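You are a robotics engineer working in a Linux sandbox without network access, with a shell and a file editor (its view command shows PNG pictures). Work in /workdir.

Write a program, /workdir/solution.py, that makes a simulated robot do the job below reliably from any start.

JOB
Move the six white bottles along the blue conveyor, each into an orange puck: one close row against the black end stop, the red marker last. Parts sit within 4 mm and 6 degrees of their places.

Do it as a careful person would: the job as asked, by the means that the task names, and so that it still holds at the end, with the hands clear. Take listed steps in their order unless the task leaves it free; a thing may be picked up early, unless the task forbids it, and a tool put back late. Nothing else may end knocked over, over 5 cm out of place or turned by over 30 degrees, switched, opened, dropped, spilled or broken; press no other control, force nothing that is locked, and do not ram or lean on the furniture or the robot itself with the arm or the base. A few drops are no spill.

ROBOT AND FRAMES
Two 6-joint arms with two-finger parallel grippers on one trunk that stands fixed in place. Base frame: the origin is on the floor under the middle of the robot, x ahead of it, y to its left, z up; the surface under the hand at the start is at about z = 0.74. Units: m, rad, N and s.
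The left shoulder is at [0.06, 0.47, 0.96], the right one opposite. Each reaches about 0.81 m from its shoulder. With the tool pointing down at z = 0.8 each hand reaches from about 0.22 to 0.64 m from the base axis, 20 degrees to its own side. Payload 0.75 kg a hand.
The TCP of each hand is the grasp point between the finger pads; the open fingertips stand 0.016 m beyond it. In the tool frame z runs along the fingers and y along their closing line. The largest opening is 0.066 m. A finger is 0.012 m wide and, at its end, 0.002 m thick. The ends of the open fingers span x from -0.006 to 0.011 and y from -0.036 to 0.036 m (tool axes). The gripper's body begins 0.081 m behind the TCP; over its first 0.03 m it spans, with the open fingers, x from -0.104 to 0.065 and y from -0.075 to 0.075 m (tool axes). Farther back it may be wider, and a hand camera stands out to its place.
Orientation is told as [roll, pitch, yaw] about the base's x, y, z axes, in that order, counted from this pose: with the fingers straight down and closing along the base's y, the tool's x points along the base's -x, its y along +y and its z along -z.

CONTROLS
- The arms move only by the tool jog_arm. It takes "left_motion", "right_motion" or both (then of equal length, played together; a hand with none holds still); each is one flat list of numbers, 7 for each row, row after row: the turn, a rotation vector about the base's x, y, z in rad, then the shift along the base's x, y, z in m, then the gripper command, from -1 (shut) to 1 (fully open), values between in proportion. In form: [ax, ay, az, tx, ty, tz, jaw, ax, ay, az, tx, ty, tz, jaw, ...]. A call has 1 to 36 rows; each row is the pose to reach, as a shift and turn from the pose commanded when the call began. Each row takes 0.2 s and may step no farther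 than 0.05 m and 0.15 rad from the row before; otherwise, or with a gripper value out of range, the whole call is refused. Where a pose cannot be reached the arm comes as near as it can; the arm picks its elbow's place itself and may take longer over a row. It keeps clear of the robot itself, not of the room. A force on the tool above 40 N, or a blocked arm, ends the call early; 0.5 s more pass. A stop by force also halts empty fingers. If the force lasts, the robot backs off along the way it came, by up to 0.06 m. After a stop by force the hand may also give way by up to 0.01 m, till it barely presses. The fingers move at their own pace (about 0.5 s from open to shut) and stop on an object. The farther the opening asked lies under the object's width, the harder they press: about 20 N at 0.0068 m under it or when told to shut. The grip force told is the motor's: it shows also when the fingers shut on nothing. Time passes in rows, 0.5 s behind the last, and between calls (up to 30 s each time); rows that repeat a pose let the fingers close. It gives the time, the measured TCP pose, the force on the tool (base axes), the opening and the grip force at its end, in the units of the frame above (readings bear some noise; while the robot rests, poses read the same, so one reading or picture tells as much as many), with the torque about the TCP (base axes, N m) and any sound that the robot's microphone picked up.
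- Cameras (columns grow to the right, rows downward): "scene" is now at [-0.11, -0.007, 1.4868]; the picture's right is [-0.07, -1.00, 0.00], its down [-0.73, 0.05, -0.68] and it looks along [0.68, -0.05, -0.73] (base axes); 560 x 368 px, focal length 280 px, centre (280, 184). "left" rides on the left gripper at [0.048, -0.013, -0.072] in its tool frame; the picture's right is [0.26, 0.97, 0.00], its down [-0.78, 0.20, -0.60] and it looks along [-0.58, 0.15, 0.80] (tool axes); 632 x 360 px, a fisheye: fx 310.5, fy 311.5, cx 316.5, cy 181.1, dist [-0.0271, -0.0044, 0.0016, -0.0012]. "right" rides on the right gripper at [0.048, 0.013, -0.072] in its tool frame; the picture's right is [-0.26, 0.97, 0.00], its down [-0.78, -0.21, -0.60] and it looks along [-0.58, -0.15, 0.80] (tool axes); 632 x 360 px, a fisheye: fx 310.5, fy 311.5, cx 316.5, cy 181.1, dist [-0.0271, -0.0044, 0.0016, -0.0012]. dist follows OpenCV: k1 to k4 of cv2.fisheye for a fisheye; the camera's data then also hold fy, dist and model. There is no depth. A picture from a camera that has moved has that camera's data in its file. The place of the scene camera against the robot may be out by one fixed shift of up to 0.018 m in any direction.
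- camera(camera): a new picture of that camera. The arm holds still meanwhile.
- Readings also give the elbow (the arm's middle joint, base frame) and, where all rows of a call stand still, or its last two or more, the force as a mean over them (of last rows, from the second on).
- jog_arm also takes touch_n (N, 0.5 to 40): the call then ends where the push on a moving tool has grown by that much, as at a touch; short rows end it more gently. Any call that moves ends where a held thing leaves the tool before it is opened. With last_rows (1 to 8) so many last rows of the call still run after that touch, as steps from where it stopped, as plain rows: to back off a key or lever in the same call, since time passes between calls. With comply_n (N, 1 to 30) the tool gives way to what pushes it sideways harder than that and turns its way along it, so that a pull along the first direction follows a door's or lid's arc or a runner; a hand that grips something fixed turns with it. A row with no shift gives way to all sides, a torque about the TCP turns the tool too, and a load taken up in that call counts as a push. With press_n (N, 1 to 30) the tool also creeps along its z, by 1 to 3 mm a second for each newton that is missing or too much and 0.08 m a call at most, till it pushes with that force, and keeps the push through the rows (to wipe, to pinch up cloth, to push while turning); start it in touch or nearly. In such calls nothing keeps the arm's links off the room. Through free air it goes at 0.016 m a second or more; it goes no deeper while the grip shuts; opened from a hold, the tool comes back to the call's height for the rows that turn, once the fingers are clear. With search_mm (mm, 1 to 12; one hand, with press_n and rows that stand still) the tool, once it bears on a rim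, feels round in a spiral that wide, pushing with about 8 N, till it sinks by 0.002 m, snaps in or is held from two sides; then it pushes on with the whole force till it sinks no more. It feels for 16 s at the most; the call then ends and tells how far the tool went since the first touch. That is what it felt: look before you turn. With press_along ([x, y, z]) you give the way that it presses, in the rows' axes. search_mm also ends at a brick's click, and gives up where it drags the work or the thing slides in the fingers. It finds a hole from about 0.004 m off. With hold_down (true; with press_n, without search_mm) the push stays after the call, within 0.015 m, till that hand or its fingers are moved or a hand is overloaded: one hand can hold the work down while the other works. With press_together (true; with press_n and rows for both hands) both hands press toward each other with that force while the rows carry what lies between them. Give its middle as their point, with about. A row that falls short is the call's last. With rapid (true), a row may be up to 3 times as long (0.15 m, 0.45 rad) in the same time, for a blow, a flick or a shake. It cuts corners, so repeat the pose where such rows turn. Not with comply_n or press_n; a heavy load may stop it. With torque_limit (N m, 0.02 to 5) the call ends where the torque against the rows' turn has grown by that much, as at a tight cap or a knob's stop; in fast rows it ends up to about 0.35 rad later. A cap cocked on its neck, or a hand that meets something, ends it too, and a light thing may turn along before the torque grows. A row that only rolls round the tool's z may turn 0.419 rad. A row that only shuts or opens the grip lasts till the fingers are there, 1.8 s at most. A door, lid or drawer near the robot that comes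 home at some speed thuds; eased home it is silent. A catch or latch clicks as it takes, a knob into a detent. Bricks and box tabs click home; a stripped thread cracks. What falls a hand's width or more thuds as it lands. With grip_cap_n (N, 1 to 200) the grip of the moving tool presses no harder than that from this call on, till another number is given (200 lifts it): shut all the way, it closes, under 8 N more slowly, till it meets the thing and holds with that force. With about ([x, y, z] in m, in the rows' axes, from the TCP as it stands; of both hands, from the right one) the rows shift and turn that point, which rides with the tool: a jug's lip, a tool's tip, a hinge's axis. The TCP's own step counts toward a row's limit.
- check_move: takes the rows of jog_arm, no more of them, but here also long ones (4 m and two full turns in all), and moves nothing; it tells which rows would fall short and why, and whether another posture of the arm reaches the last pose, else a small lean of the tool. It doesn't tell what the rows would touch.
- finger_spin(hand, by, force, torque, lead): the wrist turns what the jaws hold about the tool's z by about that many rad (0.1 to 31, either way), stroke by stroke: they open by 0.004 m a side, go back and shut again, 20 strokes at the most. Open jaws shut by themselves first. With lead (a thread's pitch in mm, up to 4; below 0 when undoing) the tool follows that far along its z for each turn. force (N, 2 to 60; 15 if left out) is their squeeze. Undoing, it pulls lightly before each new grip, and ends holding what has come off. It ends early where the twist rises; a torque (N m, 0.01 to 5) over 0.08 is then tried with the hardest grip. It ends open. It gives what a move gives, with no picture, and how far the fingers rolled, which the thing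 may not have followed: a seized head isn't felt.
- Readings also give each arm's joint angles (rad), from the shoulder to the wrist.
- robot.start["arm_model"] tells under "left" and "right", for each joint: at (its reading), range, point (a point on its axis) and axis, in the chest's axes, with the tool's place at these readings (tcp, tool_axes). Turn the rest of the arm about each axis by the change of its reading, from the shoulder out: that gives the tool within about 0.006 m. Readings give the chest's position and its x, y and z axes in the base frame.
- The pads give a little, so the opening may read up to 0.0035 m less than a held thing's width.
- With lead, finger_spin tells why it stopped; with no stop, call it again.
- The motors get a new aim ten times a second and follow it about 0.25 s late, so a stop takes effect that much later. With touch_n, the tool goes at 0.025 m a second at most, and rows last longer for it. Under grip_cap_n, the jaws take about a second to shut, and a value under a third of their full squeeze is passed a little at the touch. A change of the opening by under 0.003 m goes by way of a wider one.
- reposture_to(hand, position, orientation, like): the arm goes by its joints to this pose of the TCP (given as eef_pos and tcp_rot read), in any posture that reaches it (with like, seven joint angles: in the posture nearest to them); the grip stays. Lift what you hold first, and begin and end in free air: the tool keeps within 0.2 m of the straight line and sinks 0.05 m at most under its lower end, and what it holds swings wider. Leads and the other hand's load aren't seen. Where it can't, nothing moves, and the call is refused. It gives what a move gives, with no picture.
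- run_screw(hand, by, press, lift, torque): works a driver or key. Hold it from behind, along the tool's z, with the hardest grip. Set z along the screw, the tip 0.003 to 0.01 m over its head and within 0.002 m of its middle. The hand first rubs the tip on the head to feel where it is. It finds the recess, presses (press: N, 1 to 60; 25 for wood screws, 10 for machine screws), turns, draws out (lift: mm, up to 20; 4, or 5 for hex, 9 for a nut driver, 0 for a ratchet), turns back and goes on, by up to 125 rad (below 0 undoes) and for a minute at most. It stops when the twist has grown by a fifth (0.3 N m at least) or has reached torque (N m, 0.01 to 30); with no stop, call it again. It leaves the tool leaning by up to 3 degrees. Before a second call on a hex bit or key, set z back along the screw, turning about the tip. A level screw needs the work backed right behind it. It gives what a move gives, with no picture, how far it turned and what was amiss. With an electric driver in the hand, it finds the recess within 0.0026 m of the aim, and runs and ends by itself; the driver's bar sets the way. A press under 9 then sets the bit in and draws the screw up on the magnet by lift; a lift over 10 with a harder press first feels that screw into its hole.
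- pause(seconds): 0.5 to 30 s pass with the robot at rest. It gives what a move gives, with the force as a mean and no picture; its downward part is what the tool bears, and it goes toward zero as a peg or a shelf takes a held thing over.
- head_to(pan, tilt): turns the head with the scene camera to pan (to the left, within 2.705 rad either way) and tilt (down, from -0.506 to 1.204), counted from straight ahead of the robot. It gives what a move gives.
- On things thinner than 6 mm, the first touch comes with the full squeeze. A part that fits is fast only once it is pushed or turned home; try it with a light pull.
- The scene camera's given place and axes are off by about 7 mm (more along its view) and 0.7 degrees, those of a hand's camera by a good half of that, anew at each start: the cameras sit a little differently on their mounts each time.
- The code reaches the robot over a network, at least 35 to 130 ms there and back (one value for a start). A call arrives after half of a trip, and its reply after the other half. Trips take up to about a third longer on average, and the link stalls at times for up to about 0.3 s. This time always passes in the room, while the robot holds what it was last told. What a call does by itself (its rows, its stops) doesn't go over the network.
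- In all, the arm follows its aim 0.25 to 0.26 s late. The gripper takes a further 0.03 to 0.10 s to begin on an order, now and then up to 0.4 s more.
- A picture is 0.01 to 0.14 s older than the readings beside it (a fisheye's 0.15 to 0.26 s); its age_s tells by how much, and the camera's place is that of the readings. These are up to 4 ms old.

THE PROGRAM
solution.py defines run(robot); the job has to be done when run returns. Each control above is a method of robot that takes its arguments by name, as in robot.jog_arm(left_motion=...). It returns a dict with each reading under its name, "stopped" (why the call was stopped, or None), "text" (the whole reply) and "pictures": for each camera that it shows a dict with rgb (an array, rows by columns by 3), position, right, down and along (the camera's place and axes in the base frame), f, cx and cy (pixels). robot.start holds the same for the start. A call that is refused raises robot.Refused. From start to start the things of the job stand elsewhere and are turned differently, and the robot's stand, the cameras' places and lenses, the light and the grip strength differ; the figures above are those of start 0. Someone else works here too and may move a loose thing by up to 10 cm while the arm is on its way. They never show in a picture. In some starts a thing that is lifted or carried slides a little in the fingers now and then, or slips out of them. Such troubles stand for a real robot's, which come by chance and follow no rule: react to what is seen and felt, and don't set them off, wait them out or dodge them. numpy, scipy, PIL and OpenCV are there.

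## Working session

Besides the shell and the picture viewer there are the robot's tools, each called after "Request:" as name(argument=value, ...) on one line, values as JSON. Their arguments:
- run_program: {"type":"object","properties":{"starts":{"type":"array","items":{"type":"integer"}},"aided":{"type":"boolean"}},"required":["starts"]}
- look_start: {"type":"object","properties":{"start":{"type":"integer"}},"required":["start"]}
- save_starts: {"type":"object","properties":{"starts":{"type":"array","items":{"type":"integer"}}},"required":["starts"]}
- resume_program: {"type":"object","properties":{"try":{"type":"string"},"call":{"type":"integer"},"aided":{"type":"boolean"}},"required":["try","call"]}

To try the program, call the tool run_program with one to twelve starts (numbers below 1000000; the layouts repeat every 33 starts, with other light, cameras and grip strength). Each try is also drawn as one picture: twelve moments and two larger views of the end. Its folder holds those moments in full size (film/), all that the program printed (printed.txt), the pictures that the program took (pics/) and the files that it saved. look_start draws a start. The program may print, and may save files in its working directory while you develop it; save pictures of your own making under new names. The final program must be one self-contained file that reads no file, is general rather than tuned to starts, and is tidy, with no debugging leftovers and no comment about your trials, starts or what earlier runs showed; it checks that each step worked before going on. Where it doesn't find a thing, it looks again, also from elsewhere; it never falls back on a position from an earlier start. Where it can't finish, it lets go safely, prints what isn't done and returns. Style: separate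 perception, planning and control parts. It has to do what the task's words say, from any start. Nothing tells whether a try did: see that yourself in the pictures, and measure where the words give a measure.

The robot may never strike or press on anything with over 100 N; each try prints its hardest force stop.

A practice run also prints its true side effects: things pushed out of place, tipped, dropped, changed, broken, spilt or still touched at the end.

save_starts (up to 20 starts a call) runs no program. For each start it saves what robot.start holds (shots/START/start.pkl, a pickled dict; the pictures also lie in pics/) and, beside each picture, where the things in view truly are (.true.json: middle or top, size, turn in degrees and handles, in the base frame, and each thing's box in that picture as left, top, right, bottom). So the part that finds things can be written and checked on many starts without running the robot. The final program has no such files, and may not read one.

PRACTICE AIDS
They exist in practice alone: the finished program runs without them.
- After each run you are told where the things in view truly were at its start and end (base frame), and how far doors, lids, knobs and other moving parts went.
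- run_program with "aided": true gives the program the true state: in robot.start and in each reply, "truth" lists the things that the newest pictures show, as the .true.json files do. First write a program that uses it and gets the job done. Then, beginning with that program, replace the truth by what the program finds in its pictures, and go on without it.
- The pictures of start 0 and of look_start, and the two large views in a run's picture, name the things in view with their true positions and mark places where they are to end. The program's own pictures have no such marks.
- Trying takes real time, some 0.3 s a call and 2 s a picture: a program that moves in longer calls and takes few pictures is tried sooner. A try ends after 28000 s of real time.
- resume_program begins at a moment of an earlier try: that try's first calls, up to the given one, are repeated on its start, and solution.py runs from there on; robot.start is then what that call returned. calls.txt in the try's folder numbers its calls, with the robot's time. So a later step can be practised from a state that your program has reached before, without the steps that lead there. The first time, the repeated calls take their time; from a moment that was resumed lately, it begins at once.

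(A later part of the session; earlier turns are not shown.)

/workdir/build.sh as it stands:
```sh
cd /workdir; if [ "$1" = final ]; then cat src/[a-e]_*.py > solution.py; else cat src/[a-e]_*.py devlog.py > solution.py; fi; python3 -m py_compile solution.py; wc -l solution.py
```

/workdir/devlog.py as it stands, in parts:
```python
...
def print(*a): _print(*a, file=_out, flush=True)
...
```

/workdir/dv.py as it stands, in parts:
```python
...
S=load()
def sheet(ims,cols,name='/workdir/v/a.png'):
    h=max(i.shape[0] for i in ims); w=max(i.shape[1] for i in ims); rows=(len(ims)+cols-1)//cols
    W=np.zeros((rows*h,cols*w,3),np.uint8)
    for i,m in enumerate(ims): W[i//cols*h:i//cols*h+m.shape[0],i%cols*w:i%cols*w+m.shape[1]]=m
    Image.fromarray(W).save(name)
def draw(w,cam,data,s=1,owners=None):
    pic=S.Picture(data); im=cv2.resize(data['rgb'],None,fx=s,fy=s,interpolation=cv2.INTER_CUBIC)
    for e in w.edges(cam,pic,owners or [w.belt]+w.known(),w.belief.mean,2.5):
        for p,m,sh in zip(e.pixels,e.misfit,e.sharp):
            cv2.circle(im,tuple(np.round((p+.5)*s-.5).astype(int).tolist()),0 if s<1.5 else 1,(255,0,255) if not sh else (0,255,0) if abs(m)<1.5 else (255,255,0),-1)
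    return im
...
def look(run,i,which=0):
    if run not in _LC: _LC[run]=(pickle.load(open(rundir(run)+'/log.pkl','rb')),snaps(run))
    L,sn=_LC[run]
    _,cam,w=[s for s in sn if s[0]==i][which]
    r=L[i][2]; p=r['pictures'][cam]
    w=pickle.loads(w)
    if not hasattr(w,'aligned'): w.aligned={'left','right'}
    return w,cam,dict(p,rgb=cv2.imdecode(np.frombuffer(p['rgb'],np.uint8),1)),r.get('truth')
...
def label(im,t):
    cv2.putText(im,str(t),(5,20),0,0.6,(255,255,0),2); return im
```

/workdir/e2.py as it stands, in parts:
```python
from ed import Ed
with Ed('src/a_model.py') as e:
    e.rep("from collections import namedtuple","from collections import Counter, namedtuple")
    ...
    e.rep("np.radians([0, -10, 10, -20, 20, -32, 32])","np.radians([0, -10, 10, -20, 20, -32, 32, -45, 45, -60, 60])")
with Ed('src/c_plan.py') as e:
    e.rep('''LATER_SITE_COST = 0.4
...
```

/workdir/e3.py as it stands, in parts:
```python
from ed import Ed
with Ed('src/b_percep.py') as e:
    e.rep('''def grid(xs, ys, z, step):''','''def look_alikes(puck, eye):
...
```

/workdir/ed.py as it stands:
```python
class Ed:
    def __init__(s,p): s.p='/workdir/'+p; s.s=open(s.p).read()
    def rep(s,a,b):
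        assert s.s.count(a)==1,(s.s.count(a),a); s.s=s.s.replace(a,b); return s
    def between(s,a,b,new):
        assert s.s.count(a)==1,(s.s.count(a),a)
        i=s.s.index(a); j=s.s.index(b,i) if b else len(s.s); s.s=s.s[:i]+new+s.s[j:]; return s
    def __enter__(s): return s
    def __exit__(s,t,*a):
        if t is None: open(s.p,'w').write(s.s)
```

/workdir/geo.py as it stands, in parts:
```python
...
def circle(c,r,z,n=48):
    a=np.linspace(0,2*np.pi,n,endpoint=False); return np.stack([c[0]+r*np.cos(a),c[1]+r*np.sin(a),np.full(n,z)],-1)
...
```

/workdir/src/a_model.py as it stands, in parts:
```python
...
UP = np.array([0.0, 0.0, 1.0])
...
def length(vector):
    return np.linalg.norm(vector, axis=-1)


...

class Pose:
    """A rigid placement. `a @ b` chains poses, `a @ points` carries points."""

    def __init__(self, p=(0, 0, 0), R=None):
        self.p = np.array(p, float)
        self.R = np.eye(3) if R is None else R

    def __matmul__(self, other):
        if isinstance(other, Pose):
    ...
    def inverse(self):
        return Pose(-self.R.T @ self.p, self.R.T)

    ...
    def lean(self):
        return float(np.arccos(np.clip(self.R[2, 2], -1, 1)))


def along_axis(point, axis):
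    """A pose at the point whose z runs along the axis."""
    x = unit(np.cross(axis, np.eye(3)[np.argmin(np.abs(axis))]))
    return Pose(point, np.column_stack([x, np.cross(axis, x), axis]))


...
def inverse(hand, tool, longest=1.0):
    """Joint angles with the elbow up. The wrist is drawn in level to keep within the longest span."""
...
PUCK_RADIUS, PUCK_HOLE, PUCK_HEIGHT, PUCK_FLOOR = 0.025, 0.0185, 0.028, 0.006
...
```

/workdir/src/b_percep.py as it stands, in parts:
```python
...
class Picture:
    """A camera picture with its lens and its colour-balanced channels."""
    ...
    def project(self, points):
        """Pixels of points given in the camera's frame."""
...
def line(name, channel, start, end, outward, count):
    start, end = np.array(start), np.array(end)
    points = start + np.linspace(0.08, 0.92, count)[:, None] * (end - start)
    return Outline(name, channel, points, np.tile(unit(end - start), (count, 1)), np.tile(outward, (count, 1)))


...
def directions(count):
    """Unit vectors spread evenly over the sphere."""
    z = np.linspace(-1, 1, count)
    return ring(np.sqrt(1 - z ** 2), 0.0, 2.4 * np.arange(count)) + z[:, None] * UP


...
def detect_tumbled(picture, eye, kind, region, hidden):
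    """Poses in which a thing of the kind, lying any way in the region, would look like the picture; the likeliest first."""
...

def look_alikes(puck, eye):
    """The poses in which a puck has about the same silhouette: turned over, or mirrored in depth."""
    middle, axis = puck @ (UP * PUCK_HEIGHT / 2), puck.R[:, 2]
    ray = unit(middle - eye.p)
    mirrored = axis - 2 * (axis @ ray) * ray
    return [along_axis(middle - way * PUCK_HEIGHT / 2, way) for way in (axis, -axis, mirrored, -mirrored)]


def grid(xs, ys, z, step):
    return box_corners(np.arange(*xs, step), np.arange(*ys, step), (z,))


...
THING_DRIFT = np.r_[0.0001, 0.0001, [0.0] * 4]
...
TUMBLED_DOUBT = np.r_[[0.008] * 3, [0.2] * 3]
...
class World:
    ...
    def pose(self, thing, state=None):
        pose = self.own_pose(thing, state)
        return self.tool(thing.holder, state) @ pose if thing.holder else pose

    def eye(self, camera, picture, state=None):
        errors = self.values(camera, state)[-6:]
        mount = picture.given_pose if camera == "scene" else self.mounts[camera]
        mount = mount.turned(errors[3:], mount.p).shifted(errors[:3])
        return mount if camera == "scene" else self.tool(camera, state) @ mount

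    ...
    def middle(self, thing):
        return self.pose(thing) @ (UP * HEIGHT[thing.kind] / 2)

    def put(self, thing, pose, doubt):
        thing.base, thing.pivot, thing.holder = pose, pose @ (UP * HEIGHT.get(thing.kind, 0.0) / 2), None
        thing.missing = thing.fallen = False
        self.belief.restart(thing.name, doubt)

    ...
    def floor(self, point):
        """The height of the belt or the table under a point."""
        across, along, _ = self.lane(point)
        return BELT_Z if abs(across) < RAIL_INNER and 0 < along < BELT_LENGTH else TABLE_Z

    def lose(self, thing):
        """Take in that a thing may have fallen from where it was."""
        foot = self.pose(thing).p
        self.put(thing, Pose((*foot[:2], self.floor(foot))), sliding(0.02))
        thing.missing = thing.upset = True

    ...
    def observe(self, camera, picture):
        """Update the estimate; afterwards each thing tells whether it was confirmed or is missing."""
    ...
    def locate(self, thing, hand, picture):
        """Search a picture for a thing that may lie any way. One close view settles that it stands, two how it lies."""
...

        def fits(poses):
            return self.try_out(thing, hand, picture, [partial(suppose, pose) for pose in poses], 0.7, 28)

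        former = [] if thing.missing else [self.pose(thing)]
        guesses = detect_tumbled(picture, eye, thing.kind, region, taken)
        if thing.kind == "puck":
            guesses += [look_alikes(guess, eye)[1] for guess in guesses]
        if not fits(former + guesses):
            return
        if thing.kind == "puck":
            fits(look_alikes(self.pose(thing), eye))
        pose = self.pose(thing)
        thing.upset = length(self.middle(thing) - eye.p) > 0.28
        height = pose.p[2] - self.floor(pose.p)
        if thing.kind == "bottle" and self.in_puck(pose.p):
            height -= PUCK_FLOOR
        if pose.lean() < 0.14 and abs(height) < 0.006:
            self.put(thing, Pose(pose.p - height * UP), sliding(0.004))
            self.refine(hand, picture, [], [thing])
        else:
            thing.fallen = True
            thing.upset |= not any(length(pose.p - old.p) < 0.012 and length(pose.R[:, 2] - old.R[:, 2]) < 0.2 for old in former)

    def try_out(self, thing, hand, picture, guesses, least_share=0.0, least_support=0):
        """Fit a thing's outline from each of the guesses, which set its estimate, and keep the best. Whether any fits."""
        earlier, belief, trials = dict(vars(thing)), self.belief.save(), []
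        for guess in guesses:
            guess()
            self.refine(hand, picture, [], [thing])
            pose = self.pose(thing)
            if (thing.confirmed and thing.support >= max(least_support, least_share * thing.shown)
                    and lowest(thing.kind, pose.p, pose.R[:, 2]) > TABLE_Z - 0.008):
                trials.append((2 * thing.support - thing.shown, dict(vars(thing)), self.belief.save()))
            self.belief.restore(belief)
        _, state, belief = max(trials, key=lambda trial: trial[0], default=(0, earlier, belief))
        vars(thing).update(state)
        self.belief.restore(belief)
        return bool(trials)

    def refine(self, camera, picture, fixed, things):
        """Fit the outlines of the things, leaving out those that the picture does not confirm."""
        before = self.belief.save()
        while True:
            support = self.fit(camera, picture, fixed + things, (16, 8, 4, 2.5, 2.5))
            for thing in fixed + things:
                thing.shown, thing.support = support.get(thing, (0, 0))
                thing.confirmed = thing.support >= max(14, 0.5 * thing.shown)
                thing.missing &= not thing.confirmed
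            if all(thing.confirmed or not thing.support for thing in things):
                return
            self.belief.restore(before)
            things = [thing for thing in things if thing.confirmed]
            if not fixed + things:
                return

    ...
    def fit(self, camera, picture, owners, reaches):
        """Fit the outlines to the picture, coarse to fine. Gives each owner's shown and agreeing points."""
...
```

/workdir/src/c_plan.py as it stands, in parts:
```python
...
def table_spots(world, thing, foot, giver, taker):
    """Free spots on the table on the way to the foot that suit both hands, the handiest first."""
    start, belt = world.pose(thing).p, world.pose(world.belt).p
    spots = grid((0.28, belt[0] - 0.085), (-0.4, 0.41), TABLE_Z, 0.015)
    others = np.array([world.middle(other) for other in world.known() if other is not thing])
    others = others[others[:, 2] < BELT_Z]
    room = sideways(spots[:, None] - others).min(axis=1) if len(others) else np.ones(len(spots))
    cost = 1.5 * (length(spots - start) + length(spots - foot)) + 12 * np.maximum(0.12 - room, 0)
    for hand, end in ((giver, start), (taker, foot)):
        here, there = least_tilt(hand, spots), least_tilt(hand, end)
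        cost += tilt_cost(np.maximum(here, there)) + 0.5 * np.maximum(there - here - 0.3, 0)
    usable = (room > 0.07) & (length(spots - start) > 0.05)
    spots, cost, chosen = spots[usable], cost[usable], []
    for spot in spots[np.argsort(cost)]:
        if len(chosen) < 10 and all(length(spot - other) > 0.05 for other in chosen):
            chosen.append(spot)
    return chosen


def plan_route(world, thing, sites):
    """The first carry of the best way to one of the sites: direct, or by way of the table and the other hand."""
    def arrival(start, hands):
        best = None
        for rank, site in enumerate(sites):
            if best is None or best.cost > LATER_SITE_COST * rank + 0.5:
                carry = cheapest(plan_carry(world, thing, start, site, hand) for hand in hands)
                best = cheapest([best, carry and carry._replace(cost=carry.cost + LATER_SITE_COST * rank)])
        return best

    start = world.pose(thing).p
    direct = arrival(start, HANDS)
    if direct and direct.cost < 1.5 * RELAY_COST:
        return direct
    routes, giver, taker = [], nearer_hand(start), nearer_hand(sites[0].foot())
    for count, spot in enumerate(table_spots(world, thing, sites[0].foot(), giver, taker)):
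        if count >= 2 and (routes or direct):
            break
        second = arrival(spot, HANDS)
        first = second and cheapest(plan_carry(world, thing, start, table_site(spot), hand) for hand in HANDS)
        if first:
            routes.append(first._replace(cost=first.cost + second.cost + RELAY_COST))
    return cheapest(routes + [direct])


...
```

View /workdir/v/a.png

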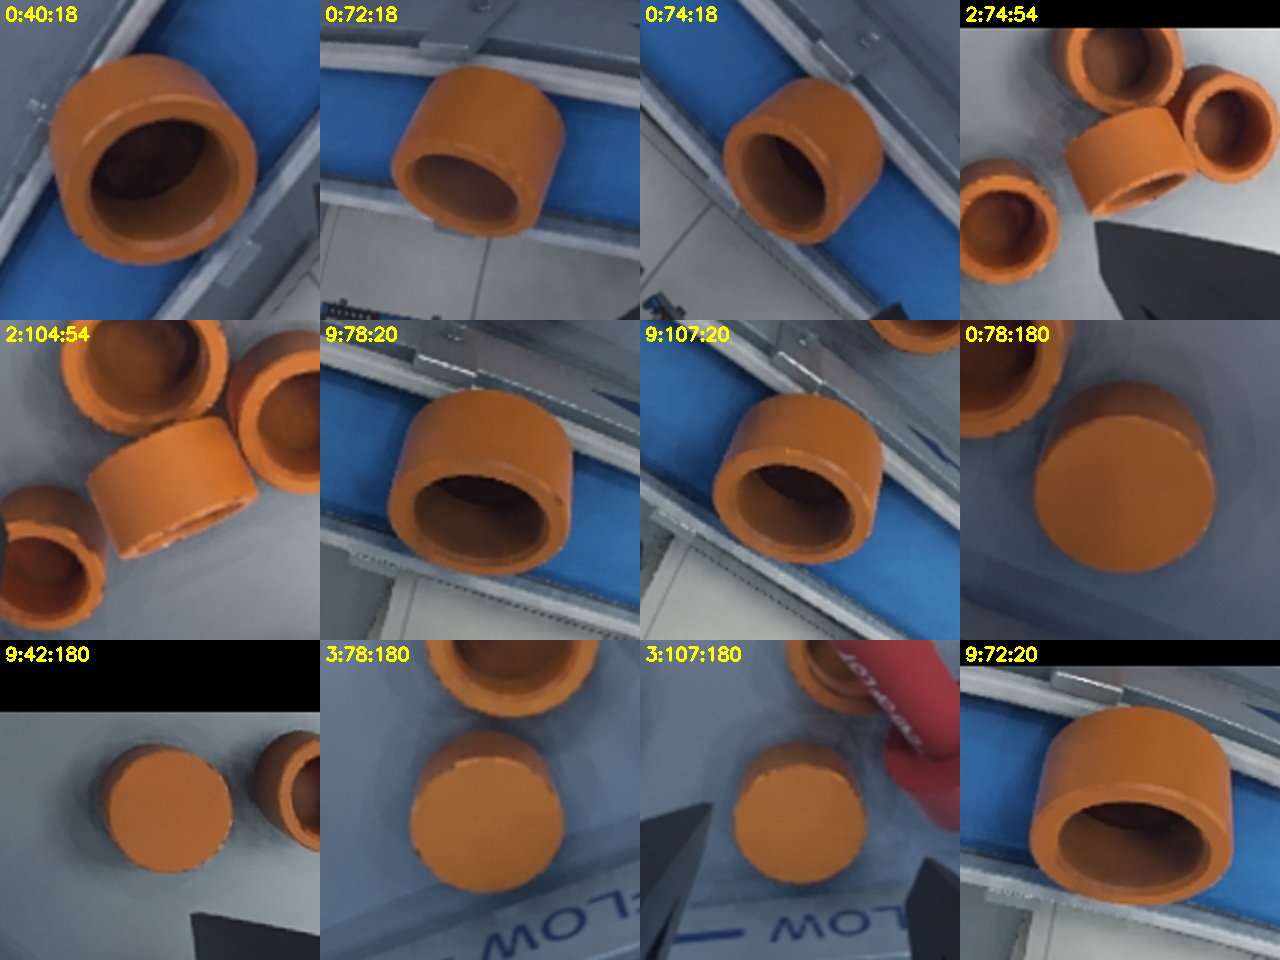

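```bash
cd /workdir && cat > t22.py <<'EOF'
from dv import *
def fix(w):
    for t in w.things+[w.belt]:
        for k,v in (('upset',False),('fallen',False),('shown',0)):
            if not hasattr(t,k): setattr(t,k,v)
ims=[]
for spec in sys.argv[1:]:
    run,i,tilt=spec.split(':'); run='014_start'+run; i=int(i); tilt=int(tilt)
    w,cam,data,truth=look(run,i); fix(w); pic=S.Picture(data); w.observe(cam,pic); eye=w.eye(cam,pic)
    x=[x for x in truth if x['name']=='orange puck' and x['tilt']==tilt]
    x=min(x,key=lambda x:np.linalg.norm(eye.p-x['centre']))
    t=min(w.pucks,key=lambda t:min(np.linalg.norm(w.middle(t)-x['centre']),0.045 if t.missing else 9)); t.missing=t.upset=True
    f=w.refine; out=[]
    def g(c,p,fx,th):
        a=np.degrees(w.pose(t).lean()); e0=np.linalg.norm(w.middle(t)-x['centre'])*1000; f(c,p,fx,th); out.append(f"{a:.0f}({e0:.0f})>{np.degrees(w.pose(t).lean()):.0f}({np.linalg.norm(w.middle(t)-x['centre'])*1000:.0f}) {t.support}/{t.shown}")
    w.refine=g; w.locate(t,cam,pic); print(spec,'; '.join(out))
    px=pic.project(eye.inverse()@np.array(x['centre'])).astype(int)*2
    im=np.pad(draw(w,cam,data,2,[t]),((160,160),(160,160),(0,0)))[px[1]:px[1]+320,px[0]:px[0]+320]
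    ims.append(label(np.ascontiguousarray(im),spec))
sheet(ims,4)
EOF
python3 t22.py 0:40:18 0:72:18 0:74:18 9:78:20 9:72:20 3:107:180 9:42:180 0:78:180
```

```text
0:40:18 128(22)>128(22) 14/44; 76(15)>76(15) 21/58; 56(22)>43(8) 30/58; 100(56)>100(56) 12/32; 13(31)>13(31) 14/58; 120(43)>120(43) 9/40; 87(27)>108(10) 28/44; 113(15)>113(15) 16/57; 52(22)>45(8) 31/58; 104(15)>104(15) 20/44; 124(22)>146(5) 36/44; 80(56)>80(56) 13/42; 167(31)>167(31) 12/44; 60(43)>60(43) 10/56; 93(27)>72(10) 29/58; 67(15)>67(15) 18/50; 146(5)>145(4) 35/44; 34(5)>34(8) 38/58; 13(5)>6(4) 41/56; 167(5)>154(4) 35/44
0:72:18 122(3)>115(5) 30/36; 101(3)>111(4) 24/45; 69(3)>69(3) 19/44; 58(3)>58(6) 24/45; 40(3)>40(3) 26/55; 79(6)>68(4) 31/34; 162(14)>161(2) 44/44; 44(18)>44(18) 25/56; 58(3)>59(5) 25/47; 79(3)>68(4) 30/33; 111(3)>107(8) 22/28; 122(3)>117(6) 30/35; 140(3)>132(4) 24/41; 101(6)>113(3) 26/45; 18(14)>18(3) 51/58; 136(18)>129(8) 29/41; 161(2)>161(2) 44/44; 19(2)>18(3) 51/58; 102(2)>113(3) 26/45; 78(2)>69(4) 31/34
0:74:18 106(4)>117(4) 32/39; 106(5)>115(5) 32/40; 83(4)>87(3) 31/38; 68(4)>53(2) 31/54; 69(5)>59(4) 31/55; 95(4)>95(4) 24/55; 147(12)>148(7) 15/18; 127(4)>121(4) 30/39; 74(4)>56(2) 30/53; 74(5)>60(4) 31/55; 97(4)>97(4) 24/55; 112(4)>115(6) 31/43; 111(5)>118(4) 33/40; 85(4)>88(3) 32/38; 33(12)>30(9) 21/38; 53(4)>55(2) 30/52; 118(4)>115(3) 30/38; 62(4)>59(4) 31/55; 61(4)>43(3) 31/54; 119(4)>121(3) 33/40
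9:78:20 93(5)>93(1) 27/35; 121(12)>121(12) 22/46; 72(5)>72(5) 28/57; 63(5)>63(5) 27/56; 164(5)>156(4) 32/39; 117(5)>126(2) 30/40; 16(5)>7(6) 32/57; 109(5)>110(8) 29/44; 87(5)>87(5) 17/52; 59(12)>86(6) 27/36; 108(5)>109(9) 28/43; 117(5)>126(2) 31/40; 16(5)>21(4) 31/54; 63(5)>63(5) 27/56; 164(5)>163(7) 22/40; 71(5)>61(3) 29/57; 156(4)>156(4) 33/39; 24(4)>21(5) 31/54; 36(4)>37(2) 34/58; 144(4)>143(3) 32/44
9:72:20 93(6)>86(4) 22/36; 100(3)>106(4) 29/42; 164(6)>155(4) 27/34; 121(13)>121(13) 19/50; 16(6)>19(4) 30/53; 99(16)>100(10) 23/40; 56(6)>56(6) 24/54; 82(3)>82(3) 25/57; 87(6)>87(6) 19/52; 80(3)>67(4) 28/56; 16(6)>23(3) 30/53; 59(13)>82(10) 27/34; 164(6)>164(6) 18/40; 81(16)>78(10) 27/31; 124(6)>122(6) 27/41; 98(3)>108(4) 27/43
3:107:180 162(9)>144(15) 30/42; 0(9)>0(9) 22/58; 46(13)>33(14) 31/58; 147(13)>148(10) 24/44; 74(12)>65(5) 31/58; 136(13)>142(14) 30/44; 36(13)>36(13) 21/58; 72(24)>72(24) 16/58; 18(9)>18(9) 21/58; 180(9)>179(5) 42/44; 134(13)>148(12) 37/44; 33(13)>31(15) 33/58; 106(12)>111(8) 35/44; 44(13)>44(13) 25/55; 144(13)>143(13) 29/44; 108(24)>120(12) 27/44; 179(5)>178(5) 42/44; 1(5)>1(5) 22/58; 50(5)>37(14) 30/58; 130(5)>147(17) 38/44
9:42:180 32(12)>41(8) 29/58; 33(12)>33(12) 21/58; 35(12)>35(12) 25/58; 36(12)>19(7) 38/58; 46(12)>50(10) 31/58; 137(12)>136(14) 43/44; 134(12)>159(6) 44/44; 133(12)>137(12) 38/44; 148(12)>139(8) 33/44; 147(12)>156(7) 28/44; 145(12)>139(7) 31/44; 144(12)>161(6) 44/44; 134(12)>133(14) 41/44; 43(12)>44(14) 33/58; 46(12)>61(8) 33/58; 47(12)>43(13) 31/58
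0:78:180 87(14)>87(14) 19/58; 20(1)>20(1) 21/58; 134(13)>143(11) 25/44; 167(1)>179(2) 43/44; 42(13)>42(13) 18/58; 37(13)>41(8) 33/58; 128(13)>118(4) 33/44; 137(13)>136(12) 36/44; 93(14)>93(14) 21/44; 160(1)>151(9) 32/44; 46(13)>41(8) 34/58; 13(1)>2(2) 37/58; 138(13)>147(6) 24/44; 143(13)>143(2) 36/44; 52(13)>52(13) 23/58; 43(13)>44(10) 32/58; 179(2)>179(2) 43/44; 1(2)>14(6) 30/58; 58(2)>58(2) 25/58; 122(2)>101(11) 29/44
```

View /workdir/v/a.png

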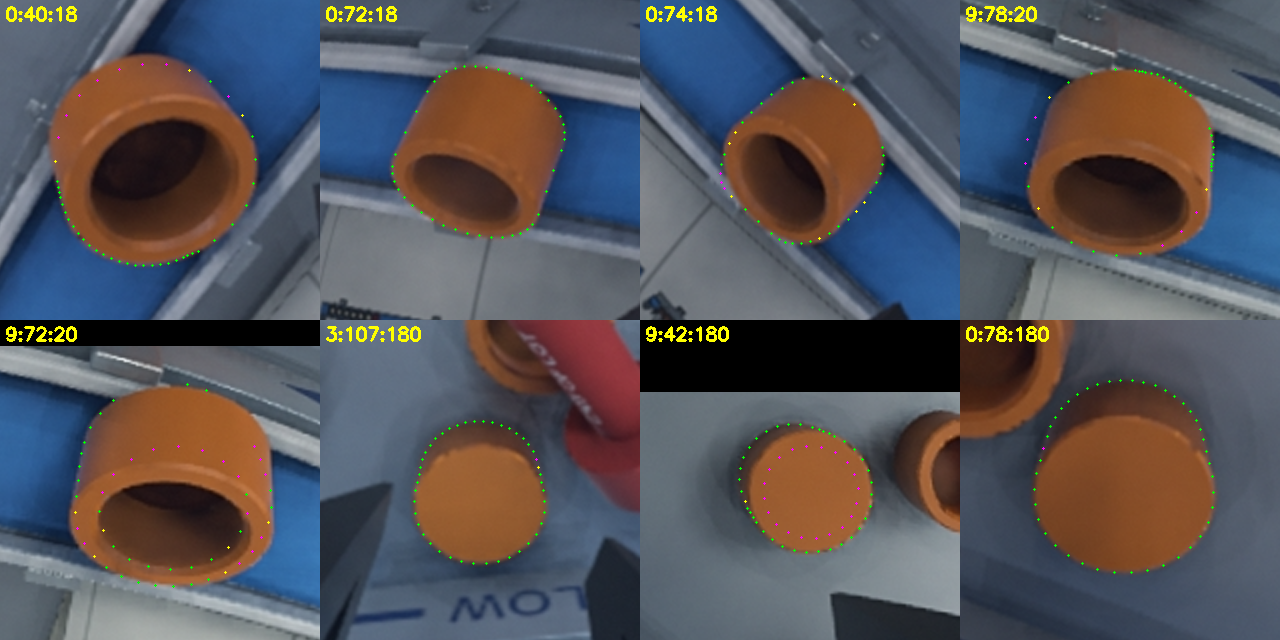

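```bash
cd /workdir && cat > e4.py <<'EOF'
from ed import Ed
with Ed('src/b_percep.py') as e:
    e.between('''        def fits(poses):''','''        pose = self.pose(thing)
        thing.upset = length''','''        def suppose_flat(pose, way):
            middle = pose @ (UP * PUCK_HEIGHT / 2)
            middle = eye.p + (middle - eye.p) * (self.floor(middle) + PUCK_HEIGHT / 2 - eye.p[2]) / (middle[2] - eye.p[2])
            self.put(thing, along_axis(middle - way * PUCK_HEIGHT / 2, way), TUMBLED_DOUBT * (1, 1, 0.1, 0.03, 0.03, 0))

        def fits(guesses, poses):
            if thing.kind == "puck":
                guesses += [partial(suppose_flat, pose, way) for pose in poses[:3] for way in (UP, -UP)]
            return self.try_out(thing, hand, picture, guesses + [partial(suppose, pose) for pose in poses], 0.7, 28)

        former = [] if thing.missing else [self.pose(thing)]
        poses = former + detect_tumbled(picture, eye, thing.kind, region, taken)
        if thing.kind == "puck":
            poses += [look_alikes(pose, eye)[0] for pose in poses]
        if not fits([partial(self.doubt, thing, TUMBLED_DOUBT / 4)] if former else [], poses):
            return
        if thing.kind == "puck":
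            fits([partial(self.doubt, thing, THING_DRIFT)], look_alikes(self.pose(thing), eye))
''')
    e.rep("for way in (axis, -axis, mirrored, -mirrored)]","for way in (-axis, mirrored, -mirrored)]")
    e.rep('''            self.refine(hand, picture, [], [thing])
            pose = self.pose(thing)
            if (thing''','''            self.refine(hand, picture, [], [thing], (24, 24, 16, 12, 8, 4, 2.5, 2.5))
            pose = self.pose(thing)
            if (thing''')
    e.rep("trials.append((2 * thing.support - thing.shown,","trials.append((3 * thing.support - thing.shown,")
    e.rep("    def refine(self, camera, picture, fixed, things):","    def refine(self, camera, picture, fixed, things, reaches=(16, 8, 4, 2.5, 2.5)):")
    e.rep("fixed + things, (16, 8, 4, 2.5, 2.5))","fixed + things, reaches)")
EOF
python3 e4.py; (python3 t20.py 014_start0 014_start2 014_start4 > v/t20a.txt 2>&1 & python3 t20.py 014_start7 014_start9 014_start3 > v/t20b.txt 2>&1; wait); cat v/t20a.txt v/t20b.txt > v/t20.txt; wc -l v/t20.txt; grep -c 'not found' v/t20.txt; grep '<<<<' v/t20.txt| cut -c1-150; grep 'not found' v/t20.txt | awk '$3<"d0.29"' | cut -c1-100
```

```text
99 v/t20.txt
12
start0:65 puck d0.29 hid0.0 tilt18 a 2.4s F err [ 2.3 -0.9  3.6] lean 169/18 sup 33/45 <<<<
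start0:74 puck d0.27 hid0.0 tilt180 a 3.9s F err [-0.7  1.2  1.2] lean 160/18 sup 44/44 <<<<
start0:76 puck d0.27 hid0.8 tilt18 a 3.8s F err [ 0.8 -2.2  1.5] lean 158/180 sup 44/44 <<<<
start2:74 bottle d0.39 hid0.5 tilt90 M 0.6s F err [-22.6 -43.9  37.8] lean 99/90 sup 40/53 <<<<
start2:76 bottle d0.31 hid0.0 tilt90 M 0.6s F err [  30.1 -183.1  107.7] lean 165/90 sup 44/62 <<<<
start2:94 puck d0.36 hid0.0 tilt54 M 3.0s F err [-1.   7.3  3. ] lean 42/54 sup 54/55 <<<<
start0:76 puck d0.26 hid0.0 tilt180 a 1.9s -- not found
start0:78 puck d0.18 hid0.0 tilt180 a 2.1s -- not found
start2:90 bottle d0.27 hid0.0 tilt90 M 0.2s -- not found
start2:107 marker d0.21 hid0.1 tilt18 a 0.1s -- not found
start4:46 bottle d0.27 hid0.8 tilt90 M 0.4s -- not found
start4:81 bottle d0.24 hid0.0 tilt90 a 0.5s -- not found
start7:26 bottle d0.26 hid0.0 tilt90 M 0.7s -- not found
```

```bash
cd /workdir && tail -8 v/t20a.txt | cut -c1-200; tail -8 v/t20b.txt | cut -c1-200; python3 t22.py 0:78:180 0:76:180 | cut -c1-900
```

```text
start4:78 bottle d0.27 hid0.0 tilt90 a 1.0s F err [ 4.8  5.9 -8.3] lean 90/90 sup 37/45
start4:78 puck d0.18 hid0.0 tilt0 M 3.0s F err [ 5.7 -0.5  0.8] lean 1/0 sup 58/58
start4:81 bottle d0.24 hid0.0 tilt90 a 0.5s -- not found
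start4:81 puck d0.32 hid0.0 tilt0 M 3.9s F err [5.7 1.9 0.5] lean 2/0 sup 57/58
start4:91 bottle d0.20 hid0.0 tilt90 a 0.9s F err [ 6.   3.8 -1.1] lean 91/90 sup 58/62
start4:91 puck d0.17 hid0.0 tilt0 M 3.4s F err [6.  3.3 0.6] lean 1/0 sup 55/58
start4:91 marker d0.25 hid0.0 tilt101 a 0.9s F err [ 3.3  4.3 -0.7] lean 101/101 sup 40/40
start4:94 marker d0.20 hid0.9 tilt101 a 0.6s F err [ 4.   3.1 -1.1] lean 100/101 sup 34/34
  File "/workdir/src/b_percep.py", line 873, in fit
    found = self.edges(camera, picture, owners, state, reach)
  File "/workdir/src/b_percep.py", line 842, in edges
    everything = np.vstack([part[4] for part in parts])
    return _nx.concatenate(arrs, 0, dtype=dtype, casting=casting)
           ~~~~~~~~~~~~~~~^^^^^^^^^^^^^^^^^^^^^^^^^^^^^^^^^^^^^^^
ValueError: need at least one array to concatenateTraceback (most recent call last):
  File "/workdir/t22.py", line 16, in <module>
    w.refine=g; w.locate(t,cam,pic); print(spec,'; '.join(out))
                ~~~~~~~~^^^^^^^^^^^
  File "/workdir/src/b_percep.py", line 635, in locate
    if not fits([partial(self.doubt, thing, TUMBLED_DOUBT / 4)] if former else [], poses):
           ~~~~^^^^^^^^^^^^^^^^^^^^^^^^^^^^^^^^^^^^^^^^^^^^^^^^^^^^^^^^^^^^^^^^^^^^^^^^^^
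  File "/workdir/src/b_percep.py", line 629, in fits
    return self.try_out(thing, hand, picture, guesses + [partial(suppose, pose) for pose in poses], 0.7, 28)
           ~~~~~~~~~~~~^^^^^^^^^^^^^^^^^^^^^^^^^^^^^^^^^^^^^^^^^^^^^^^^^^^^^^^^^^^^^^^^^^^^^^^^^^^^^^^^^^^^^
  File "/workdir/src/b_percep.py", line 656, in try_out
    self.refine(hand, picture, [], [thing], (24, 24, 16, 12, 8, 4, 2.5, 2.5))
    ~~~~~~~~~~~^^^^^^^^^^^^^^^^^^^^^^^^^^^^^^^^^^^^^^^^^^^^^^^^^^^^^^^^^^^^^^
TypeError: g() takes 4 positional arguments but 5 were given
```

```bash
cd /workdir && cat > e5.py <<'EOF'
from ed import Ed
with Ed('src/b_percep.py') as e:
    e.rep('''        everything = np.vstack([part[4] for part in parts])
''','''        if not parts:
            return []
        everything = np.vstack([part[4] for part in parts])
''')
    e.rep('''if former else [], poses):
            return
''','''if former else [], poses):
            if thing.fallen and thing.shown > 28 and not thing.confirmed:
                self.lose(thing)
            return
''')
with Ed('t22.py') as e:
    e.rep("def g(c,p,fx,th):","def g(c,p,fx,th,*k):"); e.rep("f(c,p,fx,th);","f(c,p,fx,th,*k);")
EOF
python3 e5.py; (python3 t20.py 014_start0 014_start2 014_start4 > v/t20a.txt 2>&1 & python3 t20.py 014_start7 014_start9 014_start3 > v/t20b.txt 2>&1; wait); cat v/t20a.txt v/t20b.txt > v/t20.txt; wc -l v/t20.txt; grep -c 'not found' v/t20.txt; grep '<<<<' v/t20.txt| cut -c1-150; grep 'not found' v/t20.txt | awk '$3<"d0.29"' | cut -c1-100; grep -c Error v/t20.txt
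```

```text
207 v/t20.txt
36
start0:65 puck d0.29 hid0.0 tilt18 a 2.6s F err [ 2.3 -0.9  3.6] lean 169/18 sup 33/45 <<<<
start0:74 puck d0.27 hid0.0 tilt180 a 2.7s F err [-0.7  1.2  1.2] lean 160/18 sup 44/44 <<<<
start0:76 puck d0.27 hid0.8 tilt18 a 2.6s F err [ 0.8 -2.2  1.5] lean 158/180 sup 44/44 <<<<
start2:74 bottle d0.39 hid0.5 tilt90 M 0.6s F err [-22.6 -43.9  37.8] lean 99/90 sup 40/53 <<<<
start2:76 bottle d0.31 hid0.0 tilt90 M 0.6s F err [  30.1 -183.1  107.7] lean 165/90 sup 44/62 <<<<
start2:94 puck d0.36 hid0.0 tilt54 M 3.1s F err [-1.   7.3  3. ] lean 42/54 sup 54/55 <<<<
start7:112 puck d0.35 hid0.0 tilt90 a 3.4s F err [2.2 0.6 0.6] lean 161/19 sup 36/36 <<<<
start9:44 puck d0.25 hid0.0 tilt180 a 2.9s F err [0.6 0.  6.8] lean 163/180 sup 30/30 <<<<
start9:72 puck d0.16 hid0.0 tilt20 a 3.1s F err [-0.9  3.8 -1.6] lean 155/20 sup 28/35 <<<<
start9:78 puck d0.18 hid0.0 tilt20 a 3.2s F err [-3.  -0.3  2.4] lean 156/20 sup 33/39 <<<<
start9:92 marker d0.25 hid1.0 tilt95 M 1.0s F err [-24.2 -13.5 -28.7] lean 147/95 sup 29/38 <<<<
start9:107 puck d0.20 hid0.0 tilt20 a 4.0s F err [-4.7 -3.1  4.9] lean 157/20 sup 37/43 <<<<
start3:60 bottle d0.29 hid0.0 tilt90 M 1.4s F err [ 5.8 10.4 26.3] lean 108/90 sup 38/42 <<<<
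start3:64 puck d0.43 hid0.0 tilt21 a 4.2s F err [ 10.8 -12.8   3.6] lean 10/21 sup 39/42 <<<<
start0:76 puck d0.26 hid0.0 tilt180 a 1.3s -- not found
start0:78 puck d0.18 hid0.0 tilt180 a 1.5s -- not found
start2:90 bottle d0.27 hid0.0 tilt90 M 0.3s -- not found
start2:107 marker d0.21 hid0.1 tilt18 a 0.1s -- not found
start4:46 bottle d0.27 hid0.8 tilt90 M 0.3s -- not found
start4:81 bottle d0.24 hid0.0 tilt90 a 0.5s -- not found
start7:26 bottle d0.26 hid0.0 tilt90 M 0.7s -- not found
start7:60 bottle d0.27 hid0.0 tilt90 M 1.0s -- not found
start7:81 bottle d0.21 hid0.0 tilt90 M 1.0s -- not found
start7:94 bottle d0.25 hid0.0 tilt90 M 0.8s -- not found
start7:110 bottle d0.20 hid0.0 tilt90 M 0.2s -- not found
start3:74 puck d0.26 hid0.0 tilt180 a 1.9s -- not found
start3:78 bottle d0.23 hid0.0 tilt90 M 1.0s -- not found
start3:80 bottle d0.20 hid0.0 tilt90 M 2.1s -- not found
start3:89 puck d0.27 hid0.0 tilt180 a 1.7s -- not found
start3:93 puck d0.26 hid0.0 tilt180 a 0.1s -- not found
start3:105 puck d0.27 hid0.1 tilt180 a 1.9s -- not found
start3:107 bottle d0.25 hid0.0 tilt90 M 0.9s -- not found
start3:109 bottle d0.28 hid0.0 tilt90 M 0.9s -- not found
start3:109 puck d0.26 hid0.2 tilt180 a 2.0s -- not found
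0
```

```bash
cd /workdir && cat > t23.py <<'EOF'
from dv import *
def fix(w):
    for t in w.things+[w.belt]:
        for k,v in (('upset',False),('fallen',False),('shown',0)):
            if not hasattr(t,k): setattr(t,k,v)
ims=[]
run,i,tilt=sys.argv[1].split(':'); run='014_start'+run; i=int(i); tilt=int(tilt)
w,cam,data,truth=look(run,i); fix(w); pic=S.Picture(data); w.observe(cam,pic); eye=w.eye(cam,pic)
x=[x for x in truth if x['name']=='orange puck' and x['tilt']==tilt]
x=min(x,key=lambda x:np.linalg.norm(eye.p-x['centre']))
t=min(w.pucks,key=lambda t:min(np.linalg.norm(w.middle(t)-x['centre']),0.045 if t.missing else 9)); t.missing=t.upset=True
px=pic.project(eye.inverse()@np.array(x['centre'])).astype(int)*2
w.locate(t,cam,pic)
p=w.pose(t); w.put(t,p,S.TUMBLED_DOUBT)
f=w.edges
def g(c,p,o,state,reach):
    r=f(c,p,o,state,reach); im=cv2.resize(data['rgb'],None,fx=2,fy=2,interpolation=cv2.INTER_CUBIC)
    for e in r:
        for q,n,m,sh in zip(e.pixels,e.normals,e.misfit,e.sharp):
            a=tuple(np.round(q*2+.5).astype(int).tolist()); b=tuple(np.round((q+n*m)*2+.5).astype(int).tolist())
            cv2.circle(im,a,1,(0,255,0) if sh else (255,0,255),-1)
            if sh: cv2.line(im,a,b,(255,255,0),1)
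    im=np.pad(im,((160,160),(160,160),(0,0)))[px[1]:px[1]+320,px[0]:px[0]+320]
    ims.append(label(np.ascontiguousarray(im),f'{reach} {np.degrees(w.pose(t,state).lean()):.0f}')); return r
w.edges=g; w.fit(cam,pic,[t],(24, 24, 16, 12, 8, 4, 2.5, 2.5))
sheet(ims,4)
EOF
python3 t23.py 9:78:20
```

```text
(no output)
```

View /workdir/v/a.png

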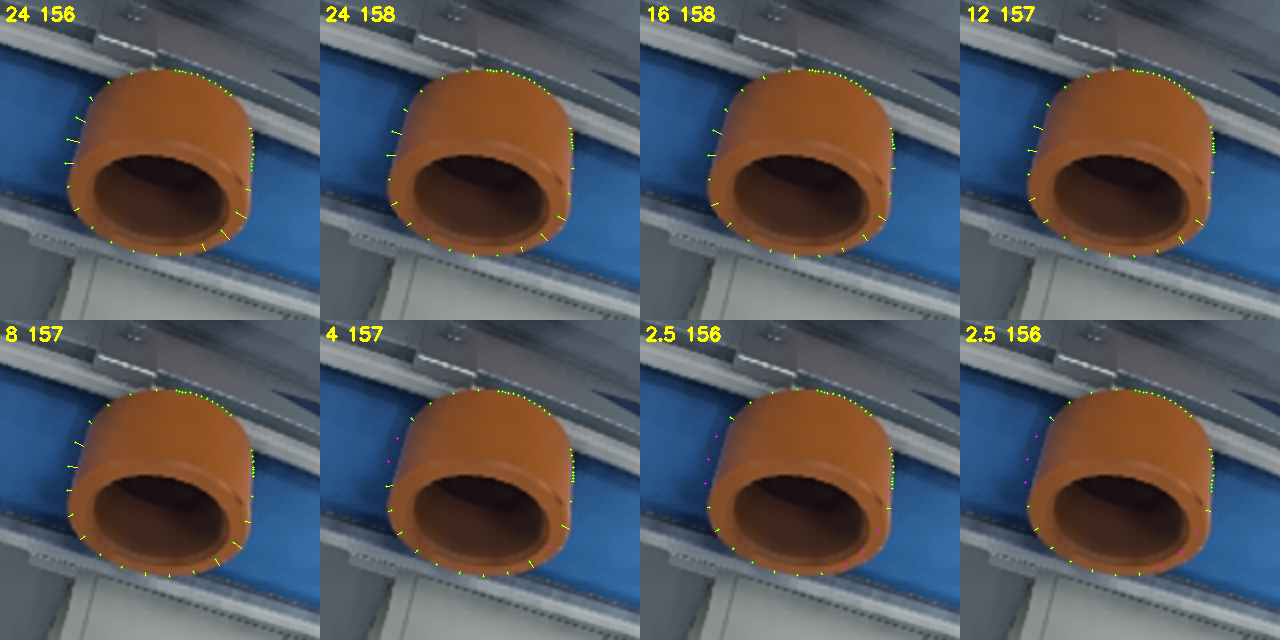

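```bash
cd /workdir && cat > e6.py <<'EOF'
from ed import Ed
with Ed('src/b_percep.py') as e:
    e.between('def look_alikes(','def grid(','')
    e.between('''        def suppose_flat(pose, way):''','''            if thing.fallen and thing.shown''','''        def suppose_flat(middle, way):
            middle = eye.p + (middle - eye.p) * (self.floor(middle) + PUCK_HEIGHT / 2 - eye.p[2]) / (middle[2] - eye.p[2])
            self.put(thing, along_axis(middle - way * PUCK_HEIGHT / 2, way), TUMBLED_DOUBT * (1, 1, 0.1, 0.03, 0.03, 0))

        former = [] if thing.missing else [self.pose(thing)]
        guesses = [partial(self.doubt, thing, TUMBLED_DOUBT / 4)] if former else []
        poses = former + detect_tumbled(picture, eye, thing.kind, region, taken)
        if thing.kind == "puck":
            middles = spread_out([pose @ (UP * PUCK_HEIGHT / 2) for pose in poses], 0.02)[:3]
            guesses += [partial(suppose_flat, middle, way) for middle in middles for way in (UP, -UP)]
            poses = [along_axis(middle - way * PUCK_HEIGHT / 2, way) for middle in middles for way in directions(36)]
        if not self.try_out(thing, hand, picture, guesses + [partial(suppose, pose) for pose in poses], 0.7, 28):
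''')
with Ed('src/a_model.py') as e:
    e.rep('''class Pose:''','''def spread_out(points, gap):
    """The points in their order, without those that lie within the gap of one that is kept."""
    kept = []
    for point in points:
        if all(length(point - other) > gap for other in kept):
            kept.append(point)
    return kept


class Pose:''')
with Ed('src/c_plan.py') as e:
    e.between('''    spots, cost, chosen = spots[usable]''','''def plan_route''','''    return spread_out(spots[usable][np.argsort(cost[usable])][:400], 0.05)[:10]


''')
EOF
python3 e6.py; (python3 t20.py 014_start0 014_start2 014_start4 > v/t20a.txt 2>&1 & python3 t20.py 014_start7 014_start9 014_start3 > v/t20b.txt 2>&1; wait); cat v/t20a.txt v/t20b.txt > v/t20.txt; wc -l v/t20.txt; grep -c 'not found' v/t20.txt; grep '<<<<' v/t20.txt| cut -c1-150; grep 'not found' v/t20.txt | grep puck| awk '$3<"d0.29"' | cut -c1-100; grep -c Error v/t20.txt
```

```text
19 v/t20.txt
1
2
```

```bash
cd /workdir && tail -7 v/t20a.txt | cut -c1-200
```

```text
  File "/workdir/t20.py", line 21, in <module>
    t0=time.time(); w.locate(t,cam,pic); dt=time.time()-t0
                    ~~~~~~~~^^^^^^^^^^^
  File "/workdir/src/b_percep.py", line 629, in locate
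    fits([partial(self.doubt, thing, THING_DRIFT)], look_alikes(self.pose(thing), eye))
    ^^^^
NameError: name 'fits' is not defined
```

```bash
cd /workdir && python3 - <<'EOF'
from ed import Ed
with Ed('src/b_percep.py') as e:
    e.rep('''        if thing.kind == "puck":
            fits([partial(self.doubt, thing, THING_DRIFT)], look_alikes(self.pose(thing), eye))
''','')
EOF
sed -n 590,645p src/b_percep.py; (python3 t20.py 014_start0 014_start2 014_start4 > v/t20a.txt 2>&1 & python3 t20.py 014_start7 014_start9 014_start3 > v/t20b.txt 2>&1; wait); cat v/t20a.txt v/t20b.txt > v/t20.txt; wc -l v/t20.txt; grep -c 'not found' v/t20.txt; grep '<<<<' v/t20.txt| cut -c1-150; grep 'not found' v/t20.txt | grep puck| awk '$3<"d0.29"' | cut -c1-100; grep -c Error v/t20.txt
```

```text
        self.belief.loosen_along(thing.name, np.r_[0.003 * grip.R[:, 2], 0, 0, 0])
        self.observe(hand, picture)
        if thing.confirmed:
            return
        guesses = [grip.shifted(-slide * grip.R[:, 2]).turned((0, swing, 0), PAD)
                   for slide in (0.0, 0.005, 0.01) for swing in np.radians([0, -10, 10, -20, 20, -32, 32, -45, 45, -60, 60])]
        self.try_out(thing, hand, picture, [partial(self.attach, thing, hand, guess, held_doubt(0.003, 0.09)) for guess in guesses])

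    def locate(self, thing, hand, picture):
        """Search a picture for a thing that may lie any way. One close view settles that it stands, two how it lies."""
        eye, belt = self.eye(hand, picture), self.pose(self.belt)
        others = [other for other in self.known() if other is not thing and not other.missing]
        near, far = self.screens(hand, [self.belt]), self.screens(hand, others)
        region = belt @ np.vstack([grid((-0.46 if z < -0.02 else -0.07, 0.05), (-0.16, BELT_LENGTH + 0.14), z, 0.005)
                                   for z in np.arange(TABLE_Z - BELT_Z + 0.015, 0.09, 0.011)])

        def taken(points):
            return self.hidden(near, eye, points) | self.hidden(far, eye, 2 * points - eye.p)

        def suppose(pose):
            self.put(thing, pose, TUMBLED_DOUBT)
            self.belief.loosen_along(thing.name, np.r_[0.1 * (pose.p - eye.p), 0, 0, 0])

        def suppose_flat(middle, way):
            middle = eye.p + (middle - eye.p) * (self.floor(middle) + PUCK_HEIGHT / 2 - eye.p[2]) / (middle[2] - eye.p[2])
            self.put(thing, along_axis(middle - way * PUCK_HEIGHT / 2, way), TUMBLED_DOUBT * (1, 1, 0.1, 0.03, 0.03, 0))

        former = [] if thing.missing else [self.pose(thing)]
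        guesses = [partial(self.doubt, thing, TUMBLED_DOUBT / 4)] if former else []
        poses = former + detect_tumbled(picture, eye, thing.kind, region, taken)
        if thing.kind == "puck":
            middles = spread_out([pose @ (UP * PUCK_HEIGHT / 2) for pose in poses], 0.02)[:3]
            guesses += [partial(suppose_flat, middle, way) for middle in middles for way in (UP, -UP)]
            poses = [along_axis(middle - way * PUCK_HEIGHT / 2, way) for middle in middles for way in directions(36)]
        if not self.try_out(thing, hand, picture, guesses + [partial(suppose, pose) for pose in poses], 0.7, 28):
            if thing.fallen and thing.shown > 28 and not thing.confirmed:
                self.lose(thing)
            return
        pose = self.pose(thing)
        thing.upset = length(self.middle(thing) - eye.p) > 0.28
        height = pose.p[2] - self.floor(pose.p)
        if thing.kind == "bottle" and self.in_puck(pose.p):
            height -= PUCK_FLOOR
        if pose.lean() < 0.14 and abs(height) < 0.006:
            self.put(thing, Pose(pose.p - height * UP), sliding(0.004))
            self.refine(hand, picture, [], [thing])
        else:
            thing.fallen = True
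            thing.upset |= not any(length(pose.p - old.p) < 0.012 and length(pose.R[:, 2] - old.R[:, 2]) < 0.2 for old in former)

    def try_out(self, thing, hand, picture, guesses, least_share=0.0, least_support=0):
        """Fit a thing's outline from each of the guesses, which set its estimate, and keep the best. Whether any fits."""
        earlier, belief, trials = dict(vars(thing)), self.belief.save(), []
        for guess in guesses:
            guess()
            self.refine(hand, picture, [], [thing], (24, 24, 16, 12, 8, 4, 2.5, 2.5))
212 v/t20.txt
34
start0:58 puck d0.37 hid1.0 tilt18 a 4.1s F err [-5.4 12.  16.8] lean 140/0 sup 41/44 <<<<
start0:65 puck d0.29 hid0.0 tilt18 a 9.3s F err [6.9 0.9 2.9] lean 169/18 sup 35/46 <<<<
start0:78 puck d0.18 hid0.0 tilt180 a 6.5s F err [ 1.9 -1.4  0.8] lean 179/0 sup 43/43 <<<<
start0:88 puck d0.43 hid1.0 tilt18 a 2.7s F err [-3.8 12.9 14.4] lean 130/180 sup 39/42 <<<<
start2:74 bottle d0.39 hid0.5 tilt90 M 0.9s F err [-22.6 -43.9  37.7] lean 99/90 sup 41/53 <<<<
start2:76 bottle d0.31 hid0.0 tilt90 M 0.9s F err [  30.1 -183.1  107.7] lean 165/90 sup 44/62 <<<<
start2:94 puck d0.36 hid0.0 tilt54 M 4.6s F err [-1.5  5.6  1. ] lean 40/54 sup 55/55 <<<<
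start7:90 puck d0.31 hid1.0 tilt19 a 8.1s F err [ 5.8 -7.6 -0.1] lean 180/0 sup 29/30 <<<<
start7:104 puck d0.32 hid1.0 tilt19 a 8.7s F err [ 8.  -1.4  2.4] lean 157/0 sup 36/36 <<<<
start7:112 puck d0.35 hid0.0 tilt90 a 7.1s F err [1.9 1.3 1. ] lean 161/19 sup 36/36 <<<<
start9:44 puck d0.25 hid0.0 tilt180 a 3.3s F err [ 1.3 -1.4  0.5] lean 161/180 sup 33/34 <<<<
start9:92 marker d0.25 hid1.0 tilt95 M 1.3s F err [-23.  -13.3 -28.7] lean 147/95 sup 29/38 <<<<
start3:60 bottle d0.29 hid0.0 tilt90 M 1.0s F err [ 5.8 10.4 26.3] lean 108/90 sup 38/42 <<<<
start3:64 puck d0.43 hid0.0 tilt21 a 8.3s F err [ 17.5 -17.3   6.8] lean 170/21 sup 44/58 <<<<
start3:72 puck d0.40 hid1.0 tilt21 a 6.2s F err [  4.5 -10.7  -1. ] lean 178/0 sup 28/28 <<<<
start3:78 puck d0.21 hid0.0 tilt180 a 2.6s F err [ 2.8 -4.7  2.4] lean 155/180 sup 29/36 <<<<
start3:100 puck d0.40 hid1.0 tilt180 a 2.3s F err [ 5.3 -5.7  2.6] lean 140/21 sup 31/36 <<<<
start3:103 puck d0.27 hid1.0 tilt180 a 5.2s F err [10.6 -2.9  0.4] lean 15/0 sup 32/33 <<<<
start0:76 puck d0.26 hid0.0 tilt180 a 4.5s -- not found
start3:89 puck d0.27 hid0.0 tilt180 a 2.9s -- not found
start3:93 puck d0.26 hid0.0 tilt180 a 0.1s -- not found
start3:105 puck d0.27 hid0.1 tilt180 a 5.3s -- not found
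start3:109 puck d0.26 hid0.2 tilt180 a 2.5s -- not found
0
```

```bash
cd /workdir && sh build.sh
```

```text
2130 solution.py
```

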